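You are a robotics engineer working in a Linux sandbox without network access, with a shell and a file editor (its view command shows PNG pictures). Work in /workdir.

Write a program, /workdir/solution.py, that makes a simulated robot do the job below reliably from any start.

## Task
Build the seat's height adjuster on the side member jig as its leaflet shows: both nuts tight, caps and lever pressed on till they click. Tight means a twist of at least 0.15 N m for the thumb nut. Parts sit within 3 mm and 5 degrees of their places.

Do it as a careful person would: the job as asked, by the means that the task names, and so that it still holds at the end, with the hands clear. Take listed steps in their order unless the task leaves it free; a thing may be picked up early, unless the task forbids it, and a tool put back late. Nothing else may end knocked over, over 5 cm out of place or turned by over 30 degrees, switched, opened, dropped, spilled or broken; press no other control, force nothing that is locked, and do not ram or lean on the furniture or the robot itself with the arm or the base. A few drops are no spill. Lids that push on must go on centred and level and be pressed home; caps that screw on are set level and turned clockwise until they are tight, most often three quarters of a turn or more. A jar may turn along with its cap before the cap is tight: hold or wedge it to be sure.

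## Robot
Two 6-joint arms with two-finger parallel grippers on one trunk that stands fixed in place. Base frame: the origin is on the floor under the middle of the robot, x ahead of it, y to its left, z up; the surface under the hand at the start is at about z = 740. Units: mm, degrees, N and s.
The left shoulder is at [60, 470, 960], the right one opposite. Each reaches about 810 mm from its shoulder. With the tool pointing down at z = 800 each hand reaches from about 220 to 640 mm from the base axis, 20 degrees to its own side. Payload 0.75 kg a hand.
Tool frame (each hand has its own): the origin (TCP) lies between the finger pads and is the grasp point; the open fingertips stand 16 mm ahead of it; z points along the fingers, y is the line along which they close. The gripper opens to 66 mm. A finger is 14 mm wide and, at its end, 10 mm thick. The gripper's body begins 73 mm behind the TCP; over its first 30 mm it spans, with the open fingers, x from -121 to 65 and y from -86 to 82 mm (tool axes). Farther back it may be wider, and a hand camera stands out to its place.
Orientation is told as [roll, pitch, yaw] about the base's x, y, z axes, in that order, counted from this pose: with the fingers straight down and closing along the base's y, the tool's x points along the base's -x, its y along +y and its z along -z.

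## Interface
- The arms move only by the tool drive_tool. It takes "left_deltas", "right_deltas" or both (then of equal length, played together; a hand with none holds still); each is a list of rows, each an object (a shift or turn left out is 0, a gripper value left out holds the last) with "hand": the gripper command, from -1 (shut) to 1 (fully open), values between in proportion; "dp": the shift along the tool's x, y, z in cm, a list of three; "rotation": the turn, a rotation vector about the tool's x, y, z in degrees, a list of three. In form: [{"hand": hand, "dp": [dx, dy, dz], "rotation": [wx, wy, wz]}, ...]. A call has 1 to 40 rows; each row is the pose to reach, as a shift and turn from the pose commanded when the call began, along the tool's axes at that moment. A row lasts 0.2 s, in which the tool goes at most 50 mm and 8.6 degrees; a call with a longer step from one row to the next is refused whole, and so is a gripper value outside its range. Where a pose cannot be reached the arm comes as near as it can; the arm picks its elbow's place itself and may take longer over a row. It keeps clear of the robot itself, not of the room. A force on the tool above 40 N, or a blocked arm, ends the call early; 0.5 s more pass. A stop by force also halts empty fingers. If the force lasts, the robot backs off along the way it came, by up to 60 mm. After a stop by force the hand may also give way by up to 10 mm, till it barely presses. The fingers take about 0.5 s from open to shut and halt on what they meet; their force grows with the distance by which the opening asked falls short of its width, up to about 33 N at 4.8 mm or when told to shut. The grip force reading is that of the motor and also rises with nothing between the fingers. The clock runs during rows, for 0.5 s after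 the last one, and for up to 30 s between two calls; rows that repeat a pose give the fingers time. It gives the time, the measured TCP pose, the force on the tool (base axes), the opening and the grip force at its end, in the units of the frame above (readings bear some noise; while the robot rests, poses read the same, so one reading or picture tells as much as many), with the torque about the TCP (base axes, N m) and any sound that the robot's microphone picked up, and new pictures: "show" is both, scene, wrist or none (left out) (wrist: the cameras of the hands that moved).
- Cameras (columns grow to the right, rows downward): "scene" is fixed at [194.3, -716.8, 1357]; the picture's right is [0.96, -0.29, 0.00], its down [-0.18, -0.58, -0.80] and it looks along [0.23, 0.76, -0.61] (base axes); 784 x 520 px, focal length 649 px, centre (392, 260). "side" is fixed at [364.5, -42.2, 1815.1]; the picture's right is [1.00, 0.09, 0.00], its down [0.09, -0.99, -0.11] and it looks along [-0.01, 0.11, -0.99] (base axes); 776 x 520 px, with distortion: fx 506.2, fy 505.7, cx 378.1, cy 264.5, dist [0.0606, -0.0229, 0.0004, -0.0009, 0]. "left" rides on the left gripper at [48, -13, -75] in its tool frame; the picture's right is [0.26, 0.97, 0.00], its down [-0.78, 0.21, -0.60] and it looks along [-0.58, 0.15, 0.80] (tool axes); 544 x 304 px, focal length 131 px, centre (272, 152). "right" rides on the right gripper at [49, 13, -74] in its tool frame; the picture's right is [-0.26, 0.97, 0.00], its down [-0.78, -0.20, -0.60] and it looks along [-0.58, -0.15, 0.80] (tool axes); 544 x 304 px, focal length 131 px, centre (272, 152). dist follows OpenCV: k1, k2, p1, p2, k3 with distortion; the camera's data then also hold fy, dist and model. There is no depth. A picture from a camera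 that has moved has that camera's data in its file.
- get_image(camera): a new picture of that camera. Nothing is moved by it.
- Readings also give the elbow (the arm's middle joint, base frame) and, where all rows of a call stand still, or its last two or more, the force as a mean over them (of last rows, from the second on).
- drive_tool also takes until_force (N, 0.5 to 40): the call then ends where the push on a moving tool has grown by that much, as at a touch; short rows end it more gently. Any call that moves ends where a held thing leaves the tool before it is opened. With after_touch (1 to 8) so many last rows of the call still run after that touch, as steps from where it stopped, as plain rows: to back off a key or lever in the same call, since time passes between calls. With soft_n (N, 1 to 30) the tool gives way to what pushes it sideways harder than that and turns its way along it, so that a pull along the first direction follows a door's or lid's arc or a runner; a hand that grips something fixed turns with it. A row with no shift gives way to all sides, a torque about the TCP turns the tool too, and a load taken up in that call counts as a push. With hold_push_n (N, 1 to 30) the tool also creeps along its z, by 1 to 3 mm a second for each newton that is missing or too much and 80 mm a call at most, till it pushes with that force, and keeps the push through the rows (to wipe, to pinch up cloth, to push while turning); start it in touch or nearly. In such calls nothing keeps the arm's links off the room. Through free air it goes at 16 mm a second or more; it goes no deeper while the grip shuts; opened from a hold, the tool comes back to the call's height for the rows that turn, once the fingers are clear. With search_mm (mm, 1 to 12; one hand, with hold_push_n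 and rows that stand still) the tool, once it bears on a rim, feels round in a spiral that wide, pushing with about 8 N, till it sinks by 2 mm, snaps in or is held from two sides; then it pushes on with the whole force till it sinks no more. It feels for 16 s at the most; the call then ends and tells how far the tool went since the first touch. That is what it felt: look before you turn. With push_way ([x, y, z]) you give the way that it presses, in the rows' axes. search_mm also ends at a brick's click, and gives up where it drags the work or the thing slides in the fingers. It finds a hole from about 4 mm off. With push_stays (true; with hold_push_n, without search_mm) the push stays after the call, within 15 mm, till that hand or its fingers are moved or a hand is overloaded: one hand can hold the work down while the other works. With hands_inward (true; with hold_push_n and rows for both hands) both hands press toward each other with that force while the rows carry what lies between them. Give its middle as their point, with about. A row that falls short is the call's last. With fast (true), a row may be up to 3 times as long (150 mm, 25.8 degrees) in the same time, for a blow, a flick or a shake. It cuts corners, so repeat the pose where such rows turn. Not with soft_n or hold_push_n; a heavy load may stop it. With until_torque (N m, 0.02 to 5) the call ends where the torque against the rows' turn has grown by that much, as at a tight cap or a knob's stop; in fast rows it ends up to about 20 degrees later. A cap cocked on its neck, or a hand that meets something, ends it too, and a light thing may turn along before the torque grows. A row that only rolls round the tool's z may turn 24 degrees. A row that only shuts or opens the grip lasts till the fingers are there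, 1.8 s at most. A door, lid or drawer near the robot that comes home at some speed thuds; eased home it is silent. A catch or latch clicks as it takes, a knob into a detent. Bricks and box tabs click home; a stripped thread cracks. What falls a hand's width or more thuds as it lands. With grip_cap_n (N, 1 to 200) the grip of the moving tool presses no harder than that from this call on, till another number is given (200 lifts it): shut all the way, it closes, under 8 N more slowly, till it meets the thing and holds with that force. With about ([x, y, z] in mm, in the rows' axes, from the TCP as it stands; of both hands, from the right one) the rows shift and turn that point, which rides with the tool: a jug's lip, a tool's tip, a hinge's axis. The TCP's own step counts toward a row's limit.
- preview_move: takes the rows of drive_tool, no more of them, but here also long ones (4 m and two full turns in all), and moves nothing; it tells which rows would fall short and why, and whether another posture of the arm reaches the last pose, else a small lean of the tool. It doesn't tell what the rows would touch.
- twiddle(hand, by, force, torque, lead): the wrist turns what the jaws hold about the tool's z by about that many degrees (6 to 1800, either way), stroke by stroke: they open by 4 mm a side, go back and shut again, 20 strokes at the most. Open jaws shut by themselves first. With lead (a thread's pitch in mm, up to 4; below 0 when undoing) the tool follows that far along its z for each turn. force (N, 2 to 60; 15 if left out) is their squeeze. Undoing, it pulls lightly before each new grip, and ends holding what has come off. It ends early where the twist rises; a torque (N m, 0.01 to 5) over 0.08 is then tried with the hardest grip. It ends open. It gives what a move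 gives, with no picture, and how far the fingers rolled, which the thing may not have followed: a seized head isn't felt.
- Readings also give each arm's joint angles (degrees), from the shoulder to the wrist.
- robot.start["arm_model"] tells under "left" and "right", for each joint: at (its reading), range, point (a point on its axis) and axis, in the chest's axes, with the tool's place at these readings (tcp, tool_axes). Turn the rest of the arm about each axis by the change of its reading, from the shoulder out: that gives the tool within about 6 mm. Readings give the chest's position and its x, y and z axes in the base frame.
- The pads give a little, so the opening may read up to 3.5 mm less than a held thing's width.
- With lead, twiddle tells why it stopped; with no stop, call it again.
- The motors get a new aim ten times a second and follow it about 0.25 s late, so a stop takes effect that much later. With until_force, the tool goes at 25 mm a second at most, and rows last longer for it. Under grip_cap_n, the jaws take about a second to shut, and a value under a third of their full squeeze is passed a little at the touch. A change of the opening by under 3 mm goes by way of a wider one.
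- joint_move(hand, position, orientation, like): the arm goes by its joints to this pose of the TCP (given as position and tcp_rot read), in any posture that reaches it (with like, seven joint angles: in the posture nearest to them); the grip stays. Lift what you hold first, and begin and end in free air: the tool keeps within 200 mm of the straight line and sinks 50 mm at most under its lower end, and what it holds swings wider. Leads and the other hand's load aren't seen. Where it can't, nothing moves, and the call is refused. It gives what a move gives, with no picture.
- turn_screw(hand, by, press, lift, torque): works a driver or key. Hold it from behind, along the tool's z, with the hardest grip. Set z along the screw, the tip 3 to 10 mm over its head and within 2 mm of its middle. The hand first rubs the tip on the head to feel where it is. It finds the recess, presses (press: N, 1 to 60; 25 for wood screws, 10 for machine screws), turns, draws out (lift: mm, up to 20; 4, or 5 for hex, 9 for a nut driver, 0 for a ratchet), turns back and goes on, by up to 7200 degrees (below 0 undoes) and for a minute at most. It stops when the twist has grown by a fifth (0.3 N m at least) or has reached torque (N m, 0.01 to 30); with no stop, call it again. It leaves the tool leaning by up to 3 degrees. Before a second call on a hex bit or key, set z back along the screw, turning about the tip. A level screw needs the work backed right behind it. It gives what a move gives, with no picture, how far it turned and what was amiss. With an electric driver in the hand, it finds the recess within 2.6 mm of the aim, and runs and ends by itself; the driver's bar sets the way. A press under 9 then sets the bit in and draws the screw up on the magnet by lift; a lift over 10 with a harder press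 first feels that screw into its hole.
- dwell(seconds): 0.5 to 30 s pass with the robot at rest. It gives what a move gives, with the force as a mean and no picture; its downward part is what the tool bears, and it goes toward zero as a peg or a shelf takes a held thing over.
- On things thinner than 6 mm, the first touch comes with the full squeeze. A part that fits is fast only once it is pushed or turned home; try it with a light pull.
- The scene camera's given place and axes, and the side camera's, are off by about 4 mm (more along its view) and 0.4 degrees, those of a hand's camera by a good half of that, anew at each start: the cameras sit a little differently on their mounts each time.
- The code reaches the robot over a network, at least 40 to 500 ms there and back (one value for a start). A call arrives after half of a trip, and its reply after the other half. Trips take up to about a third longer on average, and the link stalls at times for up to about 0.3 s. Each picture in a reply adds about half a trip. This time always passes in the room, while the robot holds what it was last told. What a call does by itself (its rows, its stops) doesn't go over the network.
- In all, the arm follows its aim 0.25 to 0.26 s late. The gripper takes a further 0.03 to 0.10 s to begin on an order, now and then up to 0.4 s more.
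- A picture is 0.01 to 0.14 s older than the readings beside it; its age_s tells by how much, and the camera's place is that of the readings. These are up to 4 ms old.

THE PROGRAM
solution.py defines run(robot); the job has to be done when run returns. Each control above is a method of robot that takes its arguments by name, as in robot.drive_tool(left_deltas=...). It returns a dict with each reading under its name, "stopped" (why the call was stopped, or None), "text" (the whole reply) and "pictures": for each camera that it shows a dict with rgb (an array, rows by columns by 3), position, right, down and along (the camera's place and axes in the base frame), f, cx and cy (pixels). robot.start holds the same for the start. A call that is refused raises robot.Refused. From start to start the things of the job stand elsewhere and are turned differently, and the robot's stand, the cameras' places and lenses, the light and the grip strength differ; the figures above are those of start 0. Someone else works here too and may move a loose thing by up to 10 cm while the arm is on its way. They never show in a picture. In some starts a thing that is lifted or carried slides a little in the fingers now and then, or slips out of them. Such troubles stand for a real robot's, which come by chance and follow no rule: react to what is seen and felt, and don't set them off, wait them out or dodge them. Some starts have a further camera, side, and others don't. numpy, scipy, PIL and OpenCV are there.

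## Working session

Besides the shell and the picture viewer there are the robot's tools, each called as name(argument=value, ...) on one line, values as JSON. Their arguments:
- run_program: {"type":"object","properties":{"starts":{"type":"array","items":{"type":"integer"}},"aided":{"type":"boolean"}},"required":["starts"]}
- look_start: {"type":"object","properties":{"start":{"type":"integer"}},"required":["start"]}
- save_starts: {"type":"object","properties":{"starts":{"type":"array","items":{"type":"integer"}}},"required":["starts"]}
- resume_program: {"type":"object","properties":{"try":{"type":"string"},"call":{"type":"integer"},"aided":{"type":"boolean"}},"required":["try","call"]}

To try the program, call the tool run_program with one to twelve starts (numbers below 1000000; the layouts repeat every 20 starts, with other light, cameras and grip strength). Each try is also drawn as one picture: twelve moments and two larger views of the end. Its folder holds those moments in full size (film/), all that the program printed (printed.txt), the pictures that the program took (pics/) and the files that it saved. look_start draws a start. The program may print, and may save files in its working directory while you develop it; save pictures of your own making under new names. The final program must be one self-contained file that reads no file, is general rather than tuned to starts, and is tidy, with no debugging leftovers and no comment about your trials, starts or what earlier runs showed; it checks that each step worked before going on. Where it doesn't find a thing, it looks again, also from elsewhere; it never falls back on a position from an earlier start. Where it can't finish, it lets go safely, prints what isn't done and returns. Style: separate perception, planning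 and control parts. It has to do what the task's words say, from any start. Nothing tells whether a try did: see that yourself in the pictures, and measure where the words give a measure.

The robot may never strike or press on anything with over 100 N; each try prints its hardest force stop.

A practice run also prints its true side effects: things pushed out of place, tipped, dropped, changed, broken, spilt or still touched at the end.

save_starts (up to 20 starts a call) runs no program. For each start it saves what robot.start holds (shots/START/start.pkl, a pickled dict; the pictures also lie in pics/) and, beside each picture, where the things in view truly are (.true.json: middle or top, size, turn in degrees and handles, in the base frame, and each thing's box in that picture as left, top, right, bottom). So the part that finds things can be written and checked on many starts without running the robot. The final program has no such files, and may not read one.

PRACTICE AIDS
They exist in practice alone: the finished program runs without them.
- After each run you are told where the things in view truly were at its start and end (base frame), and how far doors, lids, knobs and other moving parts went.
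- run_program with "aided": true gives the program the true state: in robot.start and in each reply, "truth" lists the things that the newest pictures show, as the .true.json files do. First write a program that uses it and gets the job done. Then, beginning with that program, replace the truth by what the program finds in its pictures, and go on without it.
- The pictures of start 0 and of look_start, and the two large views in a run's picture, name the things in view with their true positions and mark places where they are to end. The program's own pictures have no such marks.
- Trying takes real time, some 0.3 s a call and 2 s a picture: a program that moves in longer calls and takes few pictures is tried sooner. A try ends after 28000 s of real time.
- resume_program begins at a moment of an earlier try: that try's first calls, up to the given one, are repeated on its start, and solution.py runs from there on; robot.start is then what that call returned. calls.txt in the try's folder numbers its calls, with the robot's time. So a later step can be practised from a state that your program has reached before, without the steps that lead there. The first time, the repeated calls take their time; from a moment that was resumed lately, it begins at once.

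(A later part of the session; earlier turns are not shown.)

```bash
cd /workdir && cat src/s4_plan.py; cat src/s6_survey.py
```

```text
# ======================================================================================
# Planning
# ======================================================================================

LONGEST_SPAN = 597.5
TRAVEL_Z = 832.0


def hand_pose(x, y, z, yaw=0.0, tilt=0.0):
    """The tool pointing down, turned by yaw, with its fingers tilted away from its camera."""
    return pose((x, y, z), turn((0, 0, yaw)) @ turn((0, -tilt, 0)) @ TOOL_DOWN)


def within_reach(kinematics, tool, span=LONGEST_SPAN):
    """The pose, drawn toward the shoulder at its height as far as needed."""
    wrist = kinematics.wrist(tool)
    excess = np.hypot(*wrist[:2]) - np.sqrt(span ** 2 - wrist[2] ** 2)
    return pose(np.r_[-max(0, excess) * unit(wrist[:2]), 0]) @ tool


def sweep(kinematics, start, goal, pace):
    """Joints from one posture to another; the wrist goes straight and a load stays level."""
    first, last = kinematics.tool(start), kinematics.tool(goal)
    change = last[:3, :3] @ first[:3, :3].T
    rough = (goal - start) @ (1, 0, 0, 0, 0, -1)
    spin = rough + wrapped(np.arctan2(change[1, 0] - change[0, 1], change[0, 0] + change[1, 1]) - rough)
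    rest = twist_between(level_pose(0, 0, 0, spin) @ first, last)[3:]
    turning = max(abs(goal - start)[3:].max(), abs(spin) + np.linalg.norm(rest))
    effort = max(np.linalg.norm(last[:3, 3] - first[:3, 3]) / pace, turning / (6 * DEG))
    count = int(1.5 + 1.2 * effort)
    path = []
    for time in np.arange(1, count) / count:
        share = time - 0.5 * np.sin(2 * np.pi * time) / (2 * np.pi)
        axes = turn((0, 0, share * spin)) @ first[:3, :3] @ turn(share * rest)
        wrist = (1 - share) * kinematics.wrist(first) + share * kinematics.wrist(last)
        path.append(kinematics.joints(
            pose(kinematics.shoulder + wrist + kinematics.hand * axes[:, 2], axes)))
    return path + [goal]


def strain(calibration, side, tools):
    """How awkward poses are for an arm; infinite where it can't take them."""
    joints = np.moveaxis(calibration.readings(side, tools), -1, 0) / DEG
    _, shoulder, elbow, forearm, pitch, roll = joints
    possible = ((shoulder < 79.5) & (elbow > 19) & (elbow < 145) & (abs(forearm) < 70)
                & (pitch > 28) & (pitch < 118) & (abs(roll) < 155))
    span = calibration.kinematics[side].longest_span * np.cos(elbow * DEG / 2)
    cost = (np.maximum(span - 535, 0) / 28) ** 2 + (forearm / 60) ** 2 + (roll / 200) ** 2
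    return np.where(possible, cost, np.inf)


def hand_points(gap):
    """Points on the fingers at an opening, and on the gripper's body, in the tool's frame."""
    sections = ((FINGERTIP_Z, -2, 8, 3), (13, -5, 9, 7), (6, -7, 11, 10), (-5, -10, 13, 13),
                (-20, -15, 16, 18), (-38, -22, 28, 42))
    fingers = [(x, sign * (gap / 2 + y), z) for z, back, front, thickness in sections
               for x in np.linspace(back, front, 3) for y in (0, thickness / 2, thickness)
               for sign in (1, -1)]
    body = [(x, y, -71) for x in (-27, 25) for y in np.linspace(-86, 86, 7)]
    body += [(x, y, -73) for x in (-121, -95, -60, 45, 65) for y in (-32, 0, 32)]
    return np.array(fingers), np.array(body)


class Terrain:
    """How high things stand above the table, for keeping the hand clear of them.

    What was never seen as table is taken to rise away from the robot as the leaflet does.
    """
    PAD_TOP, SLOPE, SLIVER = 4.5, 2.0, 10.0
    STAND_EDGE, STAND_TOP = 188.0, 100.0
    HEADROOM, LOWEST_WAY = 13.0, 24.0

    def __init__(self, scene, without=None):
        self.scene = scene
        self.table, pad = scene.ground(scene.loose)
        self.heights = np.where(pad & ~self.table, self.PAD_TOP, 0).astype(np.float32)
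        for shape, at in scene.things(without):
            own = shape.height_at(scene.local(at))
            self.heights = np.maximum(self.heights, (own + at[2, 3] - TABLE_Z) * (own > 0))
        known = self.table | (self.heights > 0)
        known = cv2.morphologyEx(known.astype(np.uint8), cv2.MORPH_CLOSE, np.ones((5, 5))) > 0
        columns = np.arange(known.shape[1])
        last_known = np.maximum.accumulate(np.where(known, columns, -1), axis=1)
        depth = (columns - last_known) * (last_known >= 0) * scene.CELL
        self.heights = np.maximum(self.heights, self.SLOPE * depth * (depth > self.SLIVER))
        self.heights[scene.places[..., 0] < self.STAND_EDGE] = self.STAND_TOP
        self.grown = {margin: self.dilated(self.heights, margin) for margin in (2, 6, 16)}

    def dilated(self, heights, margin):
        size = 2 * round(margin / self.scene.CELL) + 1
        return cv2.dilate(heights.astype(np.float32),
                          cv2.getStructuringElement(cv2.MORPH_ELLIPSE, (size, size)))

    def at(self, grid, points):
        cells = np.round((points[..., :2] - self.scene.places[0, 0]) / self.scene.CELL).astype(int)
        return grid[cells[..., 1].clip(0, grid.shape[0] - 1), cells[..., 0].clip(0, grid.shape[1] - 1)]

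    def crowding(self, tools, gap):
        """A cost for coming near things with the hand; infinite where it would touch them."""
        cost = 0.0
        for points, margins in zip(hand_points(gap), ((2, 6), (6, 16))):
            places = points @ np.swapaxes(tools[..., :3, :3], -1, -2) + tools[..., None, :3, 3]
            for margin, price in zip(margins, (np.inf, 1.5)):
                room = places[..., 2] - TABLE_Z - self.at(self.grown[margin], places)
                cost = cost + np.where(room.min(-1) < 0, price, 0)
        return cost

    def route(self, tools, points):
        """Lifts a way until these points of the tool clear everything; gives its corners."""
        places = points @ np.swapaxes(tools[:, :3, :3], 1, 2) + tools[:, None, :3, 3]
        floor = np.clip(self.at(self.grown[16], places) + self.HEADROOM, self.LOWEST_WAY, None)
        lifts = (TABLE_Z + floor - places[..., 2]).max(1).clip(0, 110)
        gone = np.r_[0, np.linalg.norm(np.diff(places[..., :2], axis=0), axis=2).mean(1).cumsum()]
        heights = (tools[:, 2, 3] + lifts - 0.7 * abs(gone[:, None] - gone)).max(1)
        corners = [0]
        for last in range(2, len(tools)):
            ends, stretch = [corners[-1], last], slice(corners[-1], last)
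            excess = np.interp(gone[stretch], gone[ends], heights[ends]) - heights[stretch]
            if excess.min() < -2 or excess.max() > 10:
                corners.append(last - 1)
        return [raised(tools[k], heights[k] - tools[k, 2, 3]) for k in corners + [-1]]

    def resting_places(self, kind):
        """Poses between the arms at which a part can be put down: on the table or on the jig."""
        shape = kind.shape
        grid = np.mgrid[-140:140:4, -140:140:4].reshape(2, -1).T
        footprint = np.c_[grid, 0 * grid[:, 0]][shape.height_at(grid) > 0]
        spots = np.mgrid[250:560:15, -270:271:15].reshape(2, -1).T
        ledges = [(x, y, 0) for x in (-65, 0, 15, 30, 45, 60) for y in range(-105, 125, 15)]
        ledges = carry(self.scene.calibration.jig, ledges)[:, :2]
        edge = self.dilated(~self.table & (self.heights == 0), 30) > 0
        places = []
        for yaw in np.arange(0, kind.period or 0.1, 15 * DEG):
            at = level_pose(0, 0, 0, yaw) @ level_pose(*-shape.middle, 0)
            under = carry(at, footprint)[:, :2] + spots[:, None]
            free = (self.at(self.grown[16], under) == 0).all(1) & ~self.at(edge, under).any(1)
            places += [level_pose(*spot, TABLE_Z) @ at for spot in spots[free]]
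            under = carry(at, footprint)[:, :2] + ledges[:, None]
            borne = (abs(self.at(self.heights, under) - MEMBER_TOP) < 0.5).mean(1)
            free = self.at(self.grown[6], under).max(1) < MEMBER_TOP + 0.5
            places += [level_pose(*spot, TABLE_Z + MEMBER_TOP) @ at
                       for spot in ledges[free & (borne > (0.8 if kind.period else 0.99))]]
        return np.array(places).reshape(-1, 4, 4)


@dataclass
class Leg:
    """One pick and place. The hand's pose is given in the part's frame at either end."""
    cost: float
    side: str = ""
    width: float = 0.0
    picking: np.ndarray = None
    placing: np.ndarray = None
    spin: np.ndarray = None     # how the part is turned on its target
    rest: np.ndarray = None     # where it is put down for another grasp, if it must be


class Planner:
    """Chooses how to take one part to its seat, by way of a resting place if need be."""
    TILTS = np.array([0, 3, 6, 9, 12, 15, 18, 24, 30, 35, 40, 44, -8, -16, -24]) * DEG
    AWKWARD_TILT, AWKWARD_ROLLING = 16 * DEG, 9 * DEG
    PICK_PLAY, PLACE_PLAY, REGRASP = 15.0, 8.0, 5.0

    def __init__(self, scene, part, grips=None):
        self.calibration, self.part, self.terrain = scene.calibration, part, Terrain(scene, part)
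        kind = part.kind
        grasps = [(self.hand(x, y, height, yaw * DEG, tilt), width,
                   (tilt / self.AWKWARD_TILT) ** 2 + 0.1 * height
                   + 0.04 * np.hypot(*np.subtract((x, y), kind.balance)),
                   min((tilt / self.AWKWARD_ROLLING) ** 2, self.REGRASP) * (kind is NUT))
                  for x, y, height, yaw, width in grips or kind.grips for tilt in self.TILTS]
        self.hands, self.widths, self.prices, self.seat_prices = map(np.array, zip(*grasps))
        self.spins = np.array([level_pose(0, 0, 0, yaw) for yaw in
                               np.arange(0, 2 * np.pi - 0.01, kind.period or 15 * DEG)])
        self.ways, self.way_prices = self.spins, np.zeros(len(self.spins))
        if kind.period:
            rolls = np.array([0, 4, -4, 8, -8, 12, -12] if part.pose[2, 3] > TABLE_Z + 5 else [0])
            self.ways = np.array([pose(axes=turn((roll * DEG, 0, 0))) for roll in rolls])
            self.way_prices = abs(rolls) * 0.5

    @staticmethod
    def hand(x, y, height, yaw, tilt):
        """The hand that pinches at x, y with the lower corner of its fingertips at that height."""
        pinch = 1.0 + 3.0 * max(tilt, 0) / (30 * DEG)
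        dip = max((7.8 - pinch) * np.sin(tilt), (-1.8 - pinch) * np.sin(tilt))
        return hand_pose(x, y, height + dip, yaw, tilt) @ pose((-pinch, 0, -FINGERTIP_Z))

    def costs(self, side, at, ways, rise, play=None):
        """The cost of each grasp, taken each way round, at poses of the part.

        With the fingers' play given, nearness to other things is counted too.
        """
        tools = at[..., None, None, :, :] @ ways[:, None] @ self.hands
        cost = np.maximum(strain(self.calibration, side, tools),
                          strain(self.calibration, side, raised(tools, rise))) + self.prices / 2
        if play is not None:
            for width in set(self.widths):
                chosen = np.isfinite(cost) & (self.widths == width)
                cost[chosen] += self.terrain.crowding(tools[chosen], min(width + play, 66))
        return cost

    def leg(self, start, ways, way_prices, goal, rise, end_prices=0.0):
        legs = []
        for side in SIDES:
            picks = self.costs(side, start, ways, 15, self.PICK_PLAY) + way_prices[:, None]
            places = self.costs(side, goal, self.spins, rise, self.PLACE_PLAY)
            totals = picks.min(0) + places.min(0) + end_prices
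            best = totals.argmin()
            hand = self.hands[best]
            legs.append(Leg(totals[best], side, self.widths[best],
                            ways[picks[:, best].argmin()] @ hand, hand,
                            self.spins[places[:, best].argmin()]))
        return min(legs, key=lambda leg: leg.cost)

    def in_place(self):
        """The best grasp for a part that is to stay where it is."""
        return self.leg(self.part.pose, self.spins, np.zeros(len(self.spins)), self.part.pose, 15,
                        self.seat_prices)

    def first_leg(self, goal, rise):
        """The next leg toward a goal that is entered from `rise` above it."""
        best = self.leg(self.part.pose, self.ways, self.way_prices, goal, rise, self.seat_prices)
        if best.cost > self.REGRASP + 1:
            best = min(best, self.by_resting_place(goal, rise, best.cost), key=lambda leg: leg.cost)
        return best

    def nearest_rest(self, leg, tool):
        """Turns a leg that is under way toward an easy resting place near the hand."""
        rests = self.terrain.resting_places(self.part.kind)
        tools = rests[:, None] @ self.spins @ leg.placing
        costs = (strain(self.calibration, leg.side, raised(tools, 15))
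                 + np.linalg.norm(tools[..., :3, 3] - tool[:3, 3], axis=-1) / 100
                 + np.linalg.norm(tools[..., :3, :3] - tool[:3, :3], axis=(-2, -1)))
        for index in np.argsort(costs, axis=None)[:2000]:
            rest, spin = np.unravel_index(index, costs.shape)
            if np.isfinite(costs[rest, spin]) and not self.terrain.crowding(
                    tools[rest, spin], leg.width + self.PLACE_PLAY):
                leg.rest, leg.spin = rests[rest], self.spins[spin]
                return
        raise Trouble(f"there is no room to put the {self.part.kind.name} down")

    def by_resting_place(self, goal, rise, limit):
        rests = self.terrain.resting_places(self.part.kind)
        there, onward = np.full((2, len(rests)), np.inf)
        for side in SIDES:
            picks = self.costs(side, self.part.pose, self.ways, 15, self.PICK_PLAY)
            picks = (picks + self.way_prices[:, None]).min(0)
            places = self.costs(side, goal, self.spins, rise, self.PLACE_PLAY).min(0) + self.seat_prices
            for first in range(0, len(rests), 500):
                batch = slice(first, first + 500)
                between = self.costs(side, rests[batch], self.spins, 15).min(1)
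                there[batch] = np.minimum(there[batch], (picks + between).min(1))
                onward[batch] = np.minimum(onward[batch], (places + between).min(1))
        best, bounds = Leg(np.inf), there + onward + self.REGRASP
        for index in np.argsort(bounds)[:150]:
            if bounds[index] >= min(limit, best.cost):
                break
            leg = self.leg(self.part.pose, self.ways, self.way_prices, rests[index], 15)
            after = self.leg(rests[index], self.spins, np.zeros(len(self.spins)), goal, rise,
                             self.seat_prices)
            leg.cost, leg.rest = leg.cost + after.cost + self.REGRASP, rests[index]
            best = min(best, leg, key=lambda leg: leg.cost)
        return best


class Surveyor:
    """Takes the hand cameras round to calibrate the arms and to find the parts."""
    JIG_VIEWS = ((10, 60, 900, -20, 0), (-30, -20, 870, -75, 0), (-10, 40, 860, -50, 20),
                 (20, 60, 850, 50, 0))
    TABLE_VIEWS = ((330, 90, 930, 0), (330, 300, 930, 0), (530, 300, 940, 0), (520, 110, 930, 12))

    def __init__(self, rig, scene):
        self.rig, self.scene, self.calibration = rig, scene, rig.calibration

    def sight_jig(self, view, first=False):
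        """Adds what a view shows of the jig to the calibration."""
        expected, covariance = self.calibration.expect(view.side, view.joints)
        if first:
            fit = first_jig_fit(view, expected, covariance)
        else:
            into = inverse(view.camera)
            others = [(shape, into @ at) for shape, at in self.scene.things()[1:]]
            fit = view.fit(JIG, expected, covariance, (8, 6, 4, 3, 2, 1.5), others)
        good = fit.agreement > 0.7 and fit.seen > 100
        if good:
            self.calibration.add(view.side, view.joints, fit)
            view.camera = (self.calibration.tool(view.side, view.joints)
                           @ self.calibration.mount(view.side))
        return good

    def sight_fingers(self, view):
        expected, covariance = self.calibration.expect(view.side)
        fingers = Fingers(view.gap)
        fits = [view.fit(fingers, expected, covariance, (6, 4, 3, 2, 1.5),
                         first=twisted(expected, np.array([x, y, 0, 0, 0, 0.0])))
                for x in (0, -3, 3) for y in (0, -3, 3)]
        fit = max(fits, key=lambda each: each.agreement)
        if fit.agreement > 0.8:
            self.calibration.add(view.side, None, fit)
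        return fit.agreement > 0.8

    def calibrate(self, arm):
        """Finds the jig with one arm and looks at it from several sides."""
        for x, y, z in ((420, 70, 950), (380, -30, 970), (400, 170, 970), (440, 20, 1000)):
            arm.move(hand_pose(x, y * arm.sign, z, 15 * DEG * arm.sign), gap=66)
            view = arm.look()
            if self.sight_jig(view, first=True):
                break
        else:
            raise Trouble("the jig was not found")
        views = [view]
        for x, y, z, yaw, tilt in self.JIG_VIEWS:
            jig_x, jig_y, _ = self.calibration.jig[:3, 3]
            arm.move(hand_pose(jig_x + x, jig_y + y * arm.sign, z, yaw * DEG * arm.sign, tilt * DEG))
            views.append(arm.look())
            self.sight_jig(views[-1])
        if not sum(self.sight_fingers(view) for view in views[:3]):
            raise Trouble(f"the {arm.side} fingers were not recognised")
        return views

    def scan(self, arm, shift=(0, 0), yaw=0.0):
        """Looks over the arm's half of the table."""
        views, jig_y = [], self.calibration.jig[1, 3]
        for x, y, z, tilt in self.TABLE_VIEWS:
            arm.move(hand_pose(x + shift[0], jig_y + (y + shift[1]) * arm.sign, z,
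                               yaw * arm.sign, tilt * DEG), gap=66)
            views.append(arm.look())
            if abs(y) < 200:
                self.sight_jig(views[-1])
        return views

    def search(self, kind, near):
        """Looks for one more part of a kind: round a place first, then all over the table."""
        known = len(self.scene.loose_of(kind))

        def found(views):
            for view in views:
                self.scene.update(view)
            return len(self.scene.loose_of(kind)) > known

        sides = sorted(SIDES, key=lambda side: np.linalg.norm(
            self.rig.arms[side].kinematics.shoulder - near))
        for x, y, yaw in ((-60, 0, 0), (-40, 70, -35), (-40, -70, 35), (40, 0, 0)):
            arm = self.rig.use(sides[0])
            tool = hand_pose(max(290, near[0] + x), near[1] + y, 900, yaw * DEG)
            arm.move(arm.aloft(arm.tool), tool, gap=66)
            if found([arm.look()]):
                return
        for shift, yaw in (((0, 0), 0), ((-40, 90), 40 * DEG)):
            for side in sides:
                if found(self.scan(self.rig.use(side), shift, yaw)):
                    return
        raise Trouble(f"a {kind.name} is missing")

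    def survey(self):
        views = []
        for side in SIDES:
            arm = self.rig.use(side)
            views += self.calibrate(arm) + self.scan(arm)
        for view in views:
            view.camera = (self.calibration.tool(view.side, view.joints)
                           @ self.calibration.mount(view.side))
            self.scene.update(view)
```

```bash
cd /workdir && cat src/s5_control.py src/s8_job.py
```

```text
# ======================================================================================
# Control
# ======================================================================================

class Rig:
    """The robot, its latest readings and what is known of its errors."""

    def __init__(self, robot):
        self.robot, self.reply, self.clicked = robot, robot.start, False
        kinematics = {side: Kinematics(robot.start, side) for side in SIDES}
        self.calibration = Calibration(robot.start, kinematics)
        self.arms = {side: Arm(self, side, kinematics[side]) for side in SIDES}
        self.active = self.arms[SIDES[0]]

    def call(self, control, **arguments):
        try:
            self.reply = getattr(self.robot, control)(**arguments)
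        except self.robot.Refused as refusal:
            raise Trouble(f"{control} was refused: {refusal}") from refusal
        self.listen(self.reply)
        return self.reply

    def picture(self, side):
        reply = self.robot.get_image(camera=side)
        self.listen(reply)
        return reply["pictures"][side]

    def listen(self, reply):
        sounds = str(reply.get("heard", ""))
        self.clicked = "snap" in sounds or "click" in sounds or self.clicked and "pop" not in sounds

    def use(self, side):
        """Gives one arm the room over the table."""
        for arm in self.arms.values():
            if arm.side != side and not arm.parked:
                arm.park()
        self.active = self.arms[side]
        self.active.parked = False
        return self.active


class Arm:
    """Moves one soft arm.

    Friction lets a joint rest anywhere in a band round its aim, so an aim lies ahead of its
    goal by half that band. `command` is the pose last commanded, or None where the robot has
    changed it.
    """
    ROW_SHIFT, ROW_TURN, ROW_ROLL, MOST_ROWS = 45.0, 8 * DEG, 22 * DEG, 40

    def __init__(self, rig, side, kinematics):
        self.rig, self.side, self.kinematics = rig, side, kinematics
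        self.calibration = rig.calibration
        self.sign = 1 if side == "left" else -1
        self.command, self.opening, self.parked = None, 66, False
        self.lens = carry(inverse(read_pose(rig.reply, side)), rig.reply["pictures"][side]["position"])

    # ---- readings

    @property
    def joints(self):
        return self.kinematics.joints(read_pose(self.rig.reply, self.side))

    @property
    def tool(self):
        return self.calibration.tool(self.side, self.joints)

    @property
    def gap(self):
        return self.rig.reply[self.side + "_finger_gap"]

    @property
    def holding(self):
        return self.gap > 3 and self.opening == 0

    @property
    def force(self):
        return np.array(self.rig.reply[self.side + "_wrist_force"])

    @property
    def twist(self):
        """The torque against a clockwise roll of the tool, in N m."""
        return -self.tool[:3, 2] @ self.rig.reply[self.side + "_ft_torque"]

    def look(self):
        """A view taken with the arm at rest."""
        for _ in range(4):
            picture = self.rig.picture(self.side)
            lens = carry(read_pose(self.rig.reply, self.side), self.lens)
            note('   drift', np.linalg.norm(picture["position"] - lens))
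            if np.linalg.norm(picture["position"] - lens) < 1:
                break
            self.rig.call("dwell", seconds=0.6)
        view = View(picture, self.side, self.joints, self.gap)
        mount = self.calibration.mount(self.side)
        view.cover_fingers(mount)
        view.camera = self.tool @ mount
        return view

    # ---- friction

    def aim(self, joints, lean):
        """The aim under which the arm rests at these joints, leaning from -1 to 1 in each band."""
        load = self.kinematics.leverage(joints)[0]
        droop = np.array([0, 0.2 - 1.65 * load, -0.35, 0, 0, 0])
        band = np.array([0.16, 0.45 + 0.75 * load, 0.4, 0.12, 0.16, 0.19])
        return joints + (droop + lean * band) * DEG

    @property
    def lean(self):
        if self.command is None:
            return np.zeros(6)
        middle = self.aim(self.joints, 0)
        return (self.kinematics.joints(self.command) - middle) / (self.aim(self.joints, 1) - middle)

    # ---- commands

    def row(self, twist=np.zeros(6), gap=None):
        row = {"dp": (twist[:3] / 10).tolist(), "rotation": (twist[3:] / DEG).tolist()}
        if gap is not None:
            row["hand"], self.opening = float(np.clip(gap / 33 - 1, -1, 1)), gap
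        return row

    def drive(self, rows, **options):
        reply = self.rig.call("drive_tool", **{self.side + "_deltas": rows}, **options)
        if reply["stopped"] or "hold_push_n" in options or "out of reach" in reply["text"]:
            self.command = None
        return reply

    def send(self, aims, gap=None, **options):
        """Plays a list of joint aims; tells why it was stopped, if it was."""
        known = self.command is not None
        before = self.command if known else self.kinematics.tool(self.aim(self.joints, 0))
        poses, last = [], before
        for aim in aims:
            step = twist_between(last, self.kinematics.tool(aim))
            count = int(1 + max(np.linalg.norm(step[:3]) / self.ROW_SHIFT,
                                np.linalg.norm(step[3:]) / self.ROW_TURN))
            poses += [twisted(last, step * (k + 1) / count) for k in range(count)]
            last = poses[-1]
        for first in range(0, len(poses), self.MOST_ROWS):
            batch = poses[first:first + self.MOST_ROWS]
            rows = [self.row(twist_between(before, at), gap) for at in batch]
            stopped = self.drive(rows, **options)["stopped"]
            if stopped:
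                return stopped
            before = batch[-1]
        self.command = last if known and self.command is not None else None
        return None

    def only_let_go(self, stopped):
        """Whether a stop says no more than that open fingers have parted from a thing."""
        return bool(stopped) and self.opening > 0 and "left the tool" in stopped

    def check(self, stopped):
        if stopped:
            raise Trouble(f"the {self.side} arm was stopped: {stopped}")

    def set_command(self, aim):
        """Commands a pose outright, so that the command is known again. For free air."""
        tool = self.kinematics.tool(aim)
        angles = Rotation.from_matrix(tool[:3, :3] @ TOOL_DOWN).as_euler("xyz", degrees=True)
        self.command = None
        with suppress(Trouble):
            self.check(self.rig.call(
                "joint_move", hand=self.side, position=tool[:3, 3].tolist(), orientation=angles.tolist(),
                like=list(self.rig.reply[self.side + "_joint angles"]))["stopped"])
            self.command = tool

    def aims_along(self, path):
        aims, lean, last = [], self.lean.clip(-1, 1), self.joints
        for joints in path:
            lean = np.clip(lean + (joints - last) / (0.1 * DEG), -1, 1)
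            aims.append(self.aim(joints, lean))
            last = joints
        return aims + aims[-1:]

    def posture(self, tool):
        """The readings for a true pose, or for one nearer by, so that the elbow stays bent."""
        joints = self.calibration.readings(self.side, within_reach(self.kinematics, tool, 604))
        return self.kinematics.joints(within_reach(self.kinematics, self.kinematics.tool(joints)))

    def move(self, *tools, gap=None, pace=36.0):
        """Goes through these true poses in free air, easing in and out of each."""
        for _ in range(2):
            path = [self.joints]
            for tool in tools:
                path += sweep(self.kinematics, path[-1], self.posture(tool), pace)
            aims = self.aims_along(path[1:])
            stopped = self.send(aims, gap)
            if not self.only_let_go(stopped):
                break
        self.check(stopped)
        if self.command is None:
            self.set_command(aims[-1])

    def way_to(self, tool):
        """The true poses that a move to this one passes, close together."""
        path = [self.joints] + sweep(self.kinematics, self.joints, self.posture(tool), 10)
        return np.array([self.calibration.tool(self.side, joints) for joints in path])

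    @staticmethod
    def aloft(tool):
        """The pose at the height at which an empty hand travels."""
        tips = carry(tool, (3, 0, FINGERTIP_Z))[2]
        return raised(tool, max(0, TRAVEL_Z - tips))

    def park(self):
        self.move(self.aloft(self.tool), hand_pose(350, 480 * self.sign, 950))
        self.parked = True

    def approach(self, tool, points, across, along, rise=7.0):
        """Comes down to a pose, again if need be, until these points of the tool are close enough."""
        offset = np.zeros(3)
        for attempt in range(10):
            goal = pose(offset) @ tool
            self.move(raised(goal, rise), goal, pace=7)
            misses = carry(tool, points) - carry(self.tool, points)
            miss, slack = misses.mean(0), 1 + 0.02 * attempt * (attempt + 3)
            note('   approach', attempt, miss, np.linalg.norm(misses[:, :2], axis=1).max())
            if (np.linalg.norm(misses[:, :2], axis=1).max() < across * slack
                    and abs(miss[2]) < along * slack):
                return
            offset = np.clip(offset + miss / min(attempt + 2.5, 4), -6, 6)
        raise Trouble(f"the {self.side} hand did not get to its place")

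    def lower(self, depth):
        """Goes on straight down; a joint that is under way keeps the lead of its aim."""
        start, lean = self.joints, self.lean
        step = self.calibration.readings(self.side, raised(self.tool, -depth)) - start
        way = np.sign(step) * (abs(step) > 0.1 * DEG)
        lean = np.where(way == 0, lean, way * np.clip(way * lean, 0.7, 1.5))
        shares = np.linspace(0, 1, 2 + int(depth / 4))[1:]
        self.send([self.aim(start + share * step, lean) for share in (*shares, 1)])

    def push(self, force, rows=3, **options):
        """Presses straight down for a while."""
        way = (self.tool[2, :3] * -1).tolist()
        return self.drive([self.row()] * rows, hold_push_n=force, push_way=way, **options)

    def grip(self, gap, **options):
        self.drive([self.row(gap=gap)], **options)

    def hold(self, tool):
        """Aims at a near pose, whatever its roll, for the arm to creep to while its wrist rolls.

        Half the friction is gone then.
        """
        joints = self.joints
        goal = np.r_[self.calibration.readings(self.side, tool)[:5], joints[5]]
        aim = self.aim(goal, 0.5 * np.clip((goal - joints) / (0.15 * DEG), -1, 1))
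        if self.command is None:
            self.set_command(aim)
        else:
            self.check(self.send([aim]))

    def roll_to(self, angle):
        """Turns the last joint alone."""
        for _ in range(2):
            way = np.eye(6)[5] * (angle - self.joints[5])
            shares = np.linspace(0, 1, 2 + int(abs(way[5]) / self.ROW_ROLL))[1:]
            if self.command is not None:
                self.command = twisted(self.command, way)
            stopped = self.drive([self.row(way * share) for share in shares])["stopped"]
            if not self.only_let_go(stopped):
                break
        self.check(stopped)


# ======================================================================================
# The job
# ======================================================================================

@dataclass
class Seat:
    """Where a part belongs in the jig's frame, and from how far above it is put there."""
    kind: Kind
    name: str
    pose: np.ndarray
    clear: float            # its foot is above the pins here
    entry: float = None     # the close fit begins here
    rest: float = 0.0       # it lies here before it is pressed or screwed home
    pressed: bool = False

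    def __post_init__(self):
        self.entry = self.entry or self.clear

    @property
    def leeway(self):
        """How far above its rest a part may seem to be and still count as down."""
        return 4.0 if self.pressed else 2.2

    def takes(self, at, jig):
        """Whether a part with this pose is on the seat's pins."""
        misses = carry(at, self.kind.holes) - carry(jig @ self.pose, self.kind.holes)[:, None]
        return ((np.linalg.norm(misses[..., :2], axis=2) < 3.5)
                & (misses[..., 2] < self.clear)).any(0).all()


def link_seat(kind, name, first, second):
    (x, y), (dx, dy) = np.add(first, second) / 2, np.subtract(second, first)
    return Seat(kind, name, level_pose(x, y, MEMBER_TOP + 2.3, np.arctan2(dy, dx)), 17.7, 7.7)


PINS = {"rear pivot": REAR_PIN, "front pivot": FRONT_PIN,
        "rear rail pin": REAR_RAIL_PIN, "front rail pin": FRONT_RAIL_PIN}
SHAFT = (30, -18)
BUSH_SEATS = [Seat(BUSH, f"bush on the {name}", level_pose(*PINS[name], MEMBER_TOP), 20)
              for name in ("rear pivot", "front pivot")]
LINK_SEATS = [link_seat(TOOTHED_LINK, "toothed link", REAR_PIN, REAR_RAIL_PIN),
              link_seat(FRONT_LINK, "front link", FRONT_PIN, FRONT_RAIL_PIN)]
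CAP_SEATS = [Seat(CAP, f"cap on the {name}", level_pose(*pin, MEMBER_TOP + 10), 10, pressed=True)
             for name, pin in PINS.items()]
RATCHET_SEAT = Seat(RATCHET, "ratchet unit", level_pose(*SHAFT, MEMBER_TOP), 40)
NUT_SEATS = [Seat(NUT, f"nut on the {name} stud", level_pose(*stud, MEMBER_TOP + 29.5), 10.5, rest=7.6)
             for name, stud in zip(("far", "near"), STUDS)]
LEVER_SEAT = Seat(LEVER, "lever", level_pose(*SHAFT, MEMBER_TOP + 29, np.pi / 2), 12, pressed=True)
HUB_SEAT = Seat(HUB_CAP, "hub cap", level_pose(*SHAFT, MEMBER_TOP + 40), 5, pressed=True)
SEATS = [*BUSH_SEATS, *LINK_SEATS, *CAP_SEATS, RATCHET_SEAT, *NUT_SEATS, LEVER_SEAT, HUB_SEAT]


class Job:
    """Fills the seats in the leaflet's order."""
    TRIES = 14

    def __init__(self, robot):
        self.rig = Rig(robot)
        self.scene = Scene(self.rig.calibration)
        self.surveyor = Surveyor(self.rig, self.scene)
        self.handler = Handler(self.rig, self.scene)
        self.to_do = list(SEATS)
        self.last_seen = np.array([400, 0, TABLE_Z])

    def choose(self, seat):
        """The part that is easiest to take to a seat, and the first leg of its way."""
        jig, options = self.rig.calibration.jig, []
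        for part in self.scene.loose_of(seat.kind):
            planner = Planner(self.scene, part)
            if seat.takes(part.pose, jig):
                options = [(part, planner.in_place())]
                break
            options.append((part, planner.first_leg(jig @ seat.pose, seat.clear + 5)))
        part, leg = min(options, key=lambda option: option[1].cost)
        if np.isinf(leg.cost):
            raise Trouble(f"no grasp takes the {seat.name} to its place")
        note(seat.name, leg.side, 'cost', leg.cost, 'tilt', np.arccos(-leg.picking[2, 2]) / DEG, leg.rest is not None, part.middle)
        return part, leg

    def attempt(self, fitter):
        """One pick and place; tells whether the seat is filled after it."""
        seat = fitter.seat
        if len(self.scene.loose_of(seat.kind)) < sum(each.kind is seat.kind for each in self.to_do):
            self.surveyor.search(seat.kind, self.last_seen)
        part, leg = self.choose(seat)
        self.last_seen = part.middle
        load = self.handler.pick(part, leg)
        if leg.rest is not None:
            self.handler.put_down(load)
            return False
        fitter.fit(load)
        return fitter.settle(trusted=True)

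    def recover(self, fitter):
        """Frees the hand after trouble; tells whether the seat is filled all the same."""
        tips = carry(self.rig.active.tool, PINCH)
        if self.handler.load:
            self.last_seen = tips
        self.handler.free_hand(fitter.seat)
        if np.linalg.norm(tips[:2] - fitter.place[:2, 3]) > 80 or any(
                fitter.holds(part.pose) for part in self.scene.loose_of(fitter.seat.kind)):
            return False
        return fitter.settle(trusted=False)

    def mount(self, seat):
        fitter = Fitter(self.handler, seat)
        step = self.attempt
        for _ in range(self.TRIES):
            try:
                if step(fitter):
                    return
                step = self.attempt
            except Trouble as trouble:
                print(f"{seat.name}: {trouble}")
                note('TROUBLE', trouble, self.rig.reply['t'])
                step = self.recover
        raise Trouble(f"the {seat.name} was given up")

    def work(self):
        self.surveyor.survey()
        while self.to_do:
            self.mount(self.to_do[0])
            self.to_do.pop(0)

    def finish(self):
        """Lets go, takes the hands clear and tells how things stand."""
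        if self.to_do:
            with suppress(Trouble):
                self.handler.free_hand(self.to_do[0])
        for arm in self.rig.arms.values():
            if not arm.parked:
                with suppress(Trouble):
                    arm.park()
        if self.to_do:
            print("Not done:", ", ".join(seat.name for seat in self.to_do))
        else:
            print("The height adjuster is built.")
```

```bash
cd /workdir && cat src/s7_hand.py; cat dev.py x9.py
```

```text
@dataclass
class Load:
    """A part in a hand; `held` is its pose in the tool's frame."""
    arm: Arm
    part: Part
    leg: Leg
    held: np.ndarray

    @property
    def pose(self):
        return self.arm.tool @ self.held

    def height_over(self, goal):
        return self.pose[2, 3] - goal[2, 3]

    def tool_for(self, goal, height=0.0):
        return raised(goal, height) @ inverse(self.held)


class Handler:
    """Picks parts up and sets them down, watching them with the hand's camera."""
    SLIDES = [pose(PINCH + (x, 0, z), turn((0, angle * DEG, 0))) @ pose(-PINCH)
              for x in (0, -4, 4) for z in (0, -4, 4, 8) for angle in (0, -7, 7, -14, 14, -22, 22)]

    def __init__(self, rig, scene):
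        self.rig, self.scene, self.load = rig, scene, None

    def find(self, arm, part):
        """Takes a look from above; gives the part as it is known then."""
        view = arm.look()
        self.scene.update(view)
        found = min(self.scene.loose_of(part.kind), default=None,
                    key=lambda each: np.linalg.norm(each.middle - part.middle))
        if found is None or np.linalg.norm(found.middle - part.middle) > 8:
            raise Trouble(f"the {part.kind.name} is not where it was")
        if abs(wrapped(yaw_of(found.pose) - yaw_of(part.pose))) > 90 * DEG:
            found.pose = found.pose @ level_pose(0, 0, 0, part.kind.period)
        found.loosen((2, 2, 0.3), (0.1, 0.1, 2))
        self.confirm(found, view)
        return found

    def confirm(self, part, view):
        if not self.scene.track(part, view):
            self.scene.loose.remove(part)
            raise Trouble(f"the {part.kind.name} is not where it was")

    def pick(self, part, leg):
        """Grips a part."""
        arm, hand = self.rig.use(leg.side), leg.picking
        opening = min(66, leg.width + Planner.PICK_PLAY)
        tool = part.pose @ hand
        overhead = pose(-30 * unit(tool[:3, 0] * (1, 1, 0))) @ tool
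        arm.move(arm.aloft(arm.tool), arm.aloft(overhead), gap=66)
        part = self.find(arm, part)
        if np.isinf(Terrain(self.scene, part).crowding(raised(part.pose @ hand, 3), opening - 3)):
            raise Trouble(f"something has come in the way of the {part.kind.name}")
        above = part.kind.shape.top - carry(hand, PINCH)[2] + 8
        arm.move(raised(part.pose @ hand, above + 12), raised(part.pose @ hand, above), gap=opening)
        self.confirm(part, arm.look())
        arm.approach(part.pose @ hand, [PINCH], 1.5, 1.0)
        arm.grip(0)
        if abs(arm.gap + 1.5 - leg.width) > 3.5:
            raise Trouble(f"the fingers missed the {part.kind.name}")
        closing = arm.tool[:3, 1]
        miss = (carry(arm.tool, PINCH) - carry(part.pose @ hand, PINCH)) @ closing
        part.pose = pose(miss * closing * (1, 1, 0)) @ part.pose
        part.turn_by(hand @ inverse(leg.placing))
        part.loosen((0.6, 0.6, 0.2), 1.5)
        self.confirm(part, arm.look())
        self.scene.vacate(part)
        self.load = Load(arm, part, leg, inverse(arm.tool) @ part.pose)
        return self.load

    def watch(self, load):
        """Sees how a part lies in the hand, where it may have slid; gives the view."""
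        view, part, before = load.arm.look(), load.part, load.part.agreement
        part.pose = load.pose
        part.loosen(0.3, 1.5)
        if not self.scene.track(part, view) or part.agreement < before - 0.15:
            guesses = [load.arm.tool @ slide @ load.held for slide in self.SLIDES]
            best = self.scene.best_fit(part.kind, guesses, view, 1.5, 3)
            note('SLID?', before, part.agreement, best.agreement, twist_between(load.pose, best.pose) / (1, 1, 1, DEG, DEG, DEG))
            if best.agreement > max(part.agreement + 0.12, 0.5):
                part.pose, part.doubt, part.agreement = best.pose, best.doubt, best.agreement
            elif part.agreement < 0.35:
                raise Trouble(f"the {part.kind.name} is not seen in the hand")
        load.held = inverse(load.arm.tool) @ part.pose
        return view

    def carry_over(self, load, hover):
        """Takes the load to a pose of the tool, no higher than is needed."""
        arm, shape = load.arm, load.part.kind.shape
        points = np.vstack([carry(load.held, shape.points * (1, 1, 0)), *hand_points(arm.gap)])
        corners = Terrain(self.scene).route(arm.way_to(raised(hover, 8)), points)
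        note('route', *[np.round(carry(each, PINCH) - (0, 0, TABLE_Z)) for each in corners])
        arm.move(corners[0], *corners, hover, pace=26)

    def let_go(self, load):
        load.arm.grip(min(66, load.leg.width + Planner.PLACE_PLAY))
        self.load = None

    @staticmethod
    def withdraw(arm, part):
        arm.move(raised(arm.tool, part.kind.shape.top + 12), pace=15)

    def put_down(self, load):
        arm, part, goal = load.arm, load.part, load.leg.rest @ load.leg.spin
        self.carry_over(load, load.tool_for(goal, 12))
        with suppress(Trouble):
            self.watch(load)
        arm.move(load.tool_for(goal, 3), pace=8)
        arm.lower(load.height_over(goal) + 1)
        place = load.pose
        self.let_go(load)
        part.pose = level_pose(*place[:2, 3], goal[2, 3], yaw_of(place) * (part.kind.period > 0))
        part.doubt, part.weight = np.zeros((6, 6)), 1.0
        part.loosen((2, 2, 0.6), (0.1, 0.1, 3))
        self.scene.loose.append(part)
        self.withdraw(arm, part)

    def free_hand(self, seat):
        """Empties and lifts the hand after trouble: a part stays on its seat, or is put down."""
        arm, load, self.load = self.rig.active, self.load, None
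        if load and arm.holding and not seat.takes(load.pose, self.rig.calibration.jig):
            Planner(self.scene, load.part).nearest_rest(load.leg, arm.tool)
            self.put_down(load)
            return
        if arm.opening < arm.gap + 5:
            arm.grip(min(66, arm.gap + 9))
        arm.move(raised(arm.tool, 25), arm.aloft(raised(arm.tool, 25)), pace=15)


class Fitter:
    """Mounts a part on one seat, and checks that it sits right and holds."""
    LEAD, STROKE, TIGHT, STEEPEST = 1.25, 150 * DEG, 0.21, 17 * DEG

    def __init__(self, handler, seat):
        self.handler, self.rig, self.scene, self.seat = handler, handler.rig, handler.scene, seat
        self.rig.clicked, self.tight, self.turn_left = False, False, None
        self.place = self.rig.calibration.jig @ seat.pose

    @property
    def fast(self):
        return self.rig.clicked if self.seat.pressed else self.tight or self.seat.kind is not NUT

    def holds(self, at):
        return self.seat.takes(at, self.rig.calibration.jig)

    # ---- with the part in the hand

    def line_up(self, load, height, tolerance):
        """Brings the load's holes just over their pins; gives its goal as seen."""
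        self.place = self.scene.jig_as_seen(self.handler.watch(load), load.part) @ self.seat.pose
        spin, period = yaw_of(inverse(self.place) @ load.pose), self.seat.kind.period
        goal = self.place @ level_pose(0, 0, 0, period * round(spin / period) if period else spin)
        note('miss', twist_between(goal, load.pose) / (1, 1, 1, DEG, DEG, DEG), 'held', load.held[:3, 3])
        load.arm.approach(load.tool_for(goal, height + 2.5), carry(load.held, self.seat.kind.holes),
                          tolerance, 1.8)
        note('entry', (load.pose - goal)[:3, 3])
        return goal

    def thread(self, load):
        """Lowers a part over its pins until it rests."""
        arm, seat = load.arm, self.seat
        entered = max(seat.entry - 2.5, (seat.entry + seat.rest) / 2)
        if not self.holds(load.pose):
            self.handler.carry_over(load, load.tool_for(self.place @ load.leg.spin, seat.clear + 9))
            if seat.clear > seat.entry:
                self.line_up(load, seat.clear, 1.5)
        for attempt in range(4):
            goal = self.line_up(load, seat.entry, 0.8)
            arm.lower(load.height_over(goal) - max(seat.entry - 6, seat.rest - 1.5))
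            note('in', (load.pose - goal)[:3, 3], arm.force)
            if attempt and load.height_over(goal) > entered:
                arm.push(10, search_mm=4)
                note('SEARCH', (load.pose - goal)[:3, 3], arm.force, extra(self.rig.reply))
            if load.height_over(goal) < entered:
                for _ in range(2):
                    if load.height_over(goal) > seat.rest + 1.2 and not self.rig.clicked:
                        arm.lower(load.height_over(goal) - seat.rest + 1.5)
                note('down', (load.pose - goal)[:3, 3], arm.force, self.rig.clicked)
            if self.rig.clicked or load.height_over(goal) < min(entered, seat.rest + seat.leeway):
                return
            arm.move(raised(arm.tool, seat.entry + 6 - load.height_over(goal)), pace=7)
        arm.move(raised(arm.tool, seat.clear - seat.entry + 5), pace=7)
        raise Trouble(f"the {seat.name} would not go on")

    def press(self, arm, *forces):
        """Presses down harder and harder, until there is a click."""
        for force in forces:
            if not self.rig.clicked:
                arm.push(force)
                note('push', force, carry(arm.tool, PINCH) - self.place[:3, 3], arm.force, self.rig.clicked)

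    def screw(self, load):
        """Runs a nut down its stud, stroke by stroke, until the fingers slip on it.

        A tilted hand pries at the nut except near the roll with which it came, so the last
        strokes are short ones about that roll.
        """
        arm, tool, firm = load.arm, load.arm.tool, 0
        level, slant = arm.joints[5], np.linalg.norm(tool[:2, 2])
        tool = pose(self.place[:3, 3] - carry(tool, (0, 0, FINGERTIP_Z - 5)) + (0, 0, 5)) @ tool
        note('span', np.linalg.norm(arm.kinematics.wrist(tool)), 'level', level / DEG, 'slant', slant / DEG, 'left', self.turn_left / DEG)
        if self.turn_left > 2 * self.STROKE:
            arm.roll_to(self.STROKE)
            self.turn_left -= self.STROKE - level
        for _ in range(25):
            half = np.clip(self.turn_left / 2, 30 * DEG, self.STROKE)
            middle = np.clip(level, half - self.STROKE, self.STROKE - half)
            arm.hold(raised(tool, max(2 + (25 if half > 35 * DEG else 19) * slant, 4,
                                      4 + self.LEAD * self.turn_left / (2 * np.pi))))
            self.handler.let_go(load)
            arm.roll_to(middle - half)
            note('  return', half / DEG, carry(arm.tool, PINCH) - self.place[:3, 3], arm.force)
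            arm.grip(0)
            twists, near_end = [], self.turn_left < 90 * DEG
            self.turn_left -= 2 * half
            for share in (-0.25, 0.15, 0.55, 0.9) if near_end else (1,):
                arm.roll_to(middle + share * half)
                twists.append(arm.twist)
                if abs(arm.gap + 1.5 - load.leg.width) > 4:
                    raise Trouble("the fingers slid off the nut")
            note('  twists', np.array(twists), arm.force)
            firm += near_end and np.mean(twists) > 0.6 * self.TIGHT
            if firm > 3 or firm > 1 and max(twists) > self.TIGHT:
                self.tight = True
                return
        raise Trouble("the nut did not get tight")

    def start_nut(self, load):
        """Screws a nut on; a steeply tilted hand only starts it, and leaves it for a new grasp."""
        arm, per_mm = load.arm, 2 * np.pi / self.LEAD
        if self.holds(load.pose):
            if self.turn_left is None:
                self.turn_left = per_mm * max(0, load.height_over(self.place) - 1.5)
            arm.push(8)
            return self.screw(load)
        self.thread(load)
        self.turn_left = per_mm * (self.seat.rest - 0.3)
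        if np.linalg.norm(arm.tool[:2, 2]) < self.STEEPEST:
            return self.screw(load)
        arm.roll_to(arm.joints[5] + 40 * DEG)
        self.turn_left -= 40 * DEG
        return None

    def fit(self, load):
        """Mounts a part that is in the hand, and draws the hand away."""
        if self.seat.kind is NUT:
            self.start_nut(load)
        else:
            self.thread(load)
        if self.seat.pressed:
            self.press(load.arm, 10, 15)
        self.handler.let_go(load)
        self.handler.withdraw(load.arm, load.part)

    # ---- with the hand empty

    def look_at_seat(self, ahead):
        """Looks down at the seat from the arm's own side, with it so far ahead of the camera."""
        arm, (x, y, z) = self.rig.active, self.place[:3, 3]
        way = unit((self.place[:3, 3] - arm.kinematics.shoulder) * (1, 1, 0))
        tool = hand_pose(x, y, z + 45, np.arctan2(way[1], way[0]))
        arm.move(arm.aloft(arm.tool), arm.aloft(pose((48 - ahead) * way) @ tool), gap=66)
        return arm.look()

    def part_in(self, view, thorough):
        """The part as this view shows it on the seat, or None; and whether it sits right."""
        seat, kind = self.seat, self.seat.kind
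        place = self.scene.jig_as_seen(view) @ seat.pose if thorough else self.place
        guesses = [place]
        if thorough:
            guesses += [raised(place, height) for height in np.arange(3, seat.clear + 1, 3)]
        if thorough and seat.kind.stored:
            guesses += [raised(place, abs(lift) / 2) @ pose(axes=turn((0, lift / 100, 0)))
                        for lift in (-14, -7, 7, 14)]
        part = self.scene.best_fit(kind, guesses, view, (1, 1, 2), 2, favour=0.06)
        misses = carry(part.pose, kind.holes) - carry(place, kind.holes)
        turned = np.linalg.norm(twist_between(place, part.pose)[3:])
        note('SEATED', seat.name, thorough, part.agreement, *misses, turned / DEG, self.rig.reply['t'])
        if part.agreement < (0.6 if thorough else 0.45) or not self.holds(part.pose):
            return None, False
        return part, np.linalg.norm(misses, axis=1).max() < 3.2 and turned < 5 * DEG

    def inspect(self, trusted):
        """Gives the part on the seat, or None, and whether it sits right.

        The view from where the hand is will do if the fitting went well, though not for a
        link, either end of which may have caught on its collar.
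        """
        if trusted and not self.seat.kind.stored:
            part, right = self.part_in(self.rig.active.look(), thorough=False)
            if right:
                return part, True
        findings = [self.part_in(self.look_at_seat(ahead), thorough=True) for ahead in (70, 20)]
        findings = [(part, right) for part, right in findings if part]
        return min(findings, key=lambda finding: finding[1], default=(None, False))

    def press_home(self, part):
        """Presses on a part with the fingertips, right over its pin."""
        leg = Planner(self.scene, part, part.kind.pushes).in_place()
        if np.isinf(leg.cost):
            return
        arm, tool = self.rig.use(leg.side), part.pose @ leg.picking
        arm.move(arm.aloft(arm.tool), arm.aloft(raised(tool, 16)), raised(tool, 12), gap=leg.width)
        arm.approach(raised(tool, 5), [PINCH], 1.2, 1.5)
        arm.lower(5)
        self.press(arm, 12, 18, 24, 27)
        self.handler.withdraw(arm, part)

    def settle(self, trusted):
        """Tells whether the seat is filled for good; a part that is only on it counts as loose."""
        part, right = self.inspect(trusted)
        if part and self.seat.pressed and not self.fast:
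            self.press_home(part)
            part, right = self.inspect(trusted=False)
        if right and self.fast:
            part.pose = self.rig.calibration.jig @ self.seat.pose
            self.scene.mounted.append(part)
            return True
        if part:
            self.scene.loose.append(part)
        return False
# ---- development hooks
import pickle as _pickle, time as _time
LOG=[];_T0=_time.time()
def note(*a):
    with open('notes.txt','a') as f: print(len(LOG),*[np.round(x,2) if isinstance(x,(np.ndarray,float,np.floating)) else x for x in a],file=f)
np.set_printoptions(precision=2,suppress=True,linewidth=200)
_call=Rig.call;NCALL=[0]
def _logged(self,control,**k):
    r=_call(self,control,**k);NCALL[0]+=1
    LOG.append(dict(kind='call',n=NCALL[0],control=control,args=k,reply={a:b for a,b in r.items() if a not in('pictures',)}));return r
Rig.call=_logged
_look=Arm.look
def _looked(self):
    v=_look(self);v.index=len(LOG)
    LOG.append(dict(kind='view',n=NCALL[0],side=self.side,picture=dict(rgb=v.rgb,f=v.focal,cx=v.centre[0]+.5,cy=v.centre[1]+.5),joints=v.joints,gap=v.gap,camera=v.camera,values=self.calibration.values.copy()));return v
Arm.look=_looked
_pic=Rig.picture
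def _counted(self,side): NCALL[0]+=1;return _pic(self,side)
Rig.picture=_counted
def save(rig):
    st=dict(rig.robot.start);st['pictures']={k:{a:b for a,b in p.items() if a!='rgb'} for k,p in st.get('pictures',{}).items()}
    _pickle.dump(dict(log=LOG,start=st,values=rig.calibration.values,sightings=rig.calibration.sightings),open('log.pkl','wb'));note('wall',_time.time()-_T0,'t',rig.reply['t'])
_track=Scene.track
def _tracked(self,part,view,*a):
    p0=part.pose.copy();t=Part(part.kind,p0,1,part.doubt.copy());t.loosen(.3,.1);ag,sh,at,_=t.fit(view,self.things(part),*a);ok=_track(self,part,view,*a);d=twist_between(p0,at)
    LOG[view.index].setdefault('parts',[]).append((KINDS.index(part.kind),inverse(view.camera)@at))
    note('  track',view.index,part.kind.name,ok,ag,sh,d[:3],d[3:]/DEG,'z',at[2,3]-TABLE_Z,'gap',view.gap);return ok
Scene.track=_tracked
import base64 as _b64,zlib as _zl
def checkpoint(job,tag):
    C=job.rig.calibration;S=job.scene;pp=lambda L:[(KINDS.index(p.kind),p.pose,p.weight,p.doubt) for p in L]
    st=dict(call=NCALL[0],start={k:v for k,v in START[0].items() if k!='pictures'},pictures={h:{a:b for a,b in START[0]['pictures'][h].items() if a!='rgb'} for h in SIDES},active=job.rig.active.side,values=C.values,cov=C.covariance,sightings=C.sightings,loose=pp(S.loose),mounted=pp(S.mounted),table=np.packbits(S.table),pad=np.packbits(S.pad),arms={h:(a.command,a.parked) for h,a in job.rig.arms.items()})
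    open(f'ck_{tag}.txt','w').write(_b64.b64encode(_zl.compress(_pickle.dumps(st))).decode());note('CHECKPOINT',tag,'call',NCALL[0])
START=[None]
class _Resumed:
    def __init__(s,robot,start): s._r=robot;s.start=start
    def __getattr__(s,k): return getattr(s._r,k)
def make_job(robot):
    if 'STATE' not in globals(): START[0]=robot.start;return Job(robot)
    st=_pickle.loads(_zl.decompress(_b64.b64decode(STATE)));s0=START[0]=st['start']
    s0['pictures']=st['pictures']
    job=Job(_Resumed(robot,s0));job.rig.reply=robot.start if 'left_position' in robot.start else robot.dwell(seconds=.5)
    C=job.rig.calibration;S=job.scene;C.values,C.covariance,C.sightings=st['values'],st['cov'],st['sightings'];NCALL[0]=st['call']
    S.loose,S.mounted=[[Part(KINDS[k],*r) for k,*r in st[n]] for n in('loose','mounted')]
    S.table,S.pad=[np.pad(u:=np.unpackbits(st[n]).reshape(S.table.shape[0],-1)>0,((0,0),(S.table.shape[1]-u.shape[1],0))) for n in('table','pad')]
    job.rig.active=job.rig.arms[st['active']]
    for h,a in job.rig.arms.items(): a.command,a.parked=st['arms'][h]
    return job
def extra(r): return [l for l in r['text'].split('\n') if not l.startswith(('t:','left_','right_','chest','left joints','right joints'))]
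def run(robot):
    job=make_job(robot)
    try:
        if 'STATE' not in globals(): job.surveyor.survey()
        del job.to_do[:len(job.scene.mounted)]
        while job.to_do:
            checkpoint(job,len(job.scene.mounted));job.mount(job.to_do[0]);job.to_do.pop(0)
    except Trouble as t: note('GAVE UP',t)
    finally:
        save(job.rig)
    job.finish()
```

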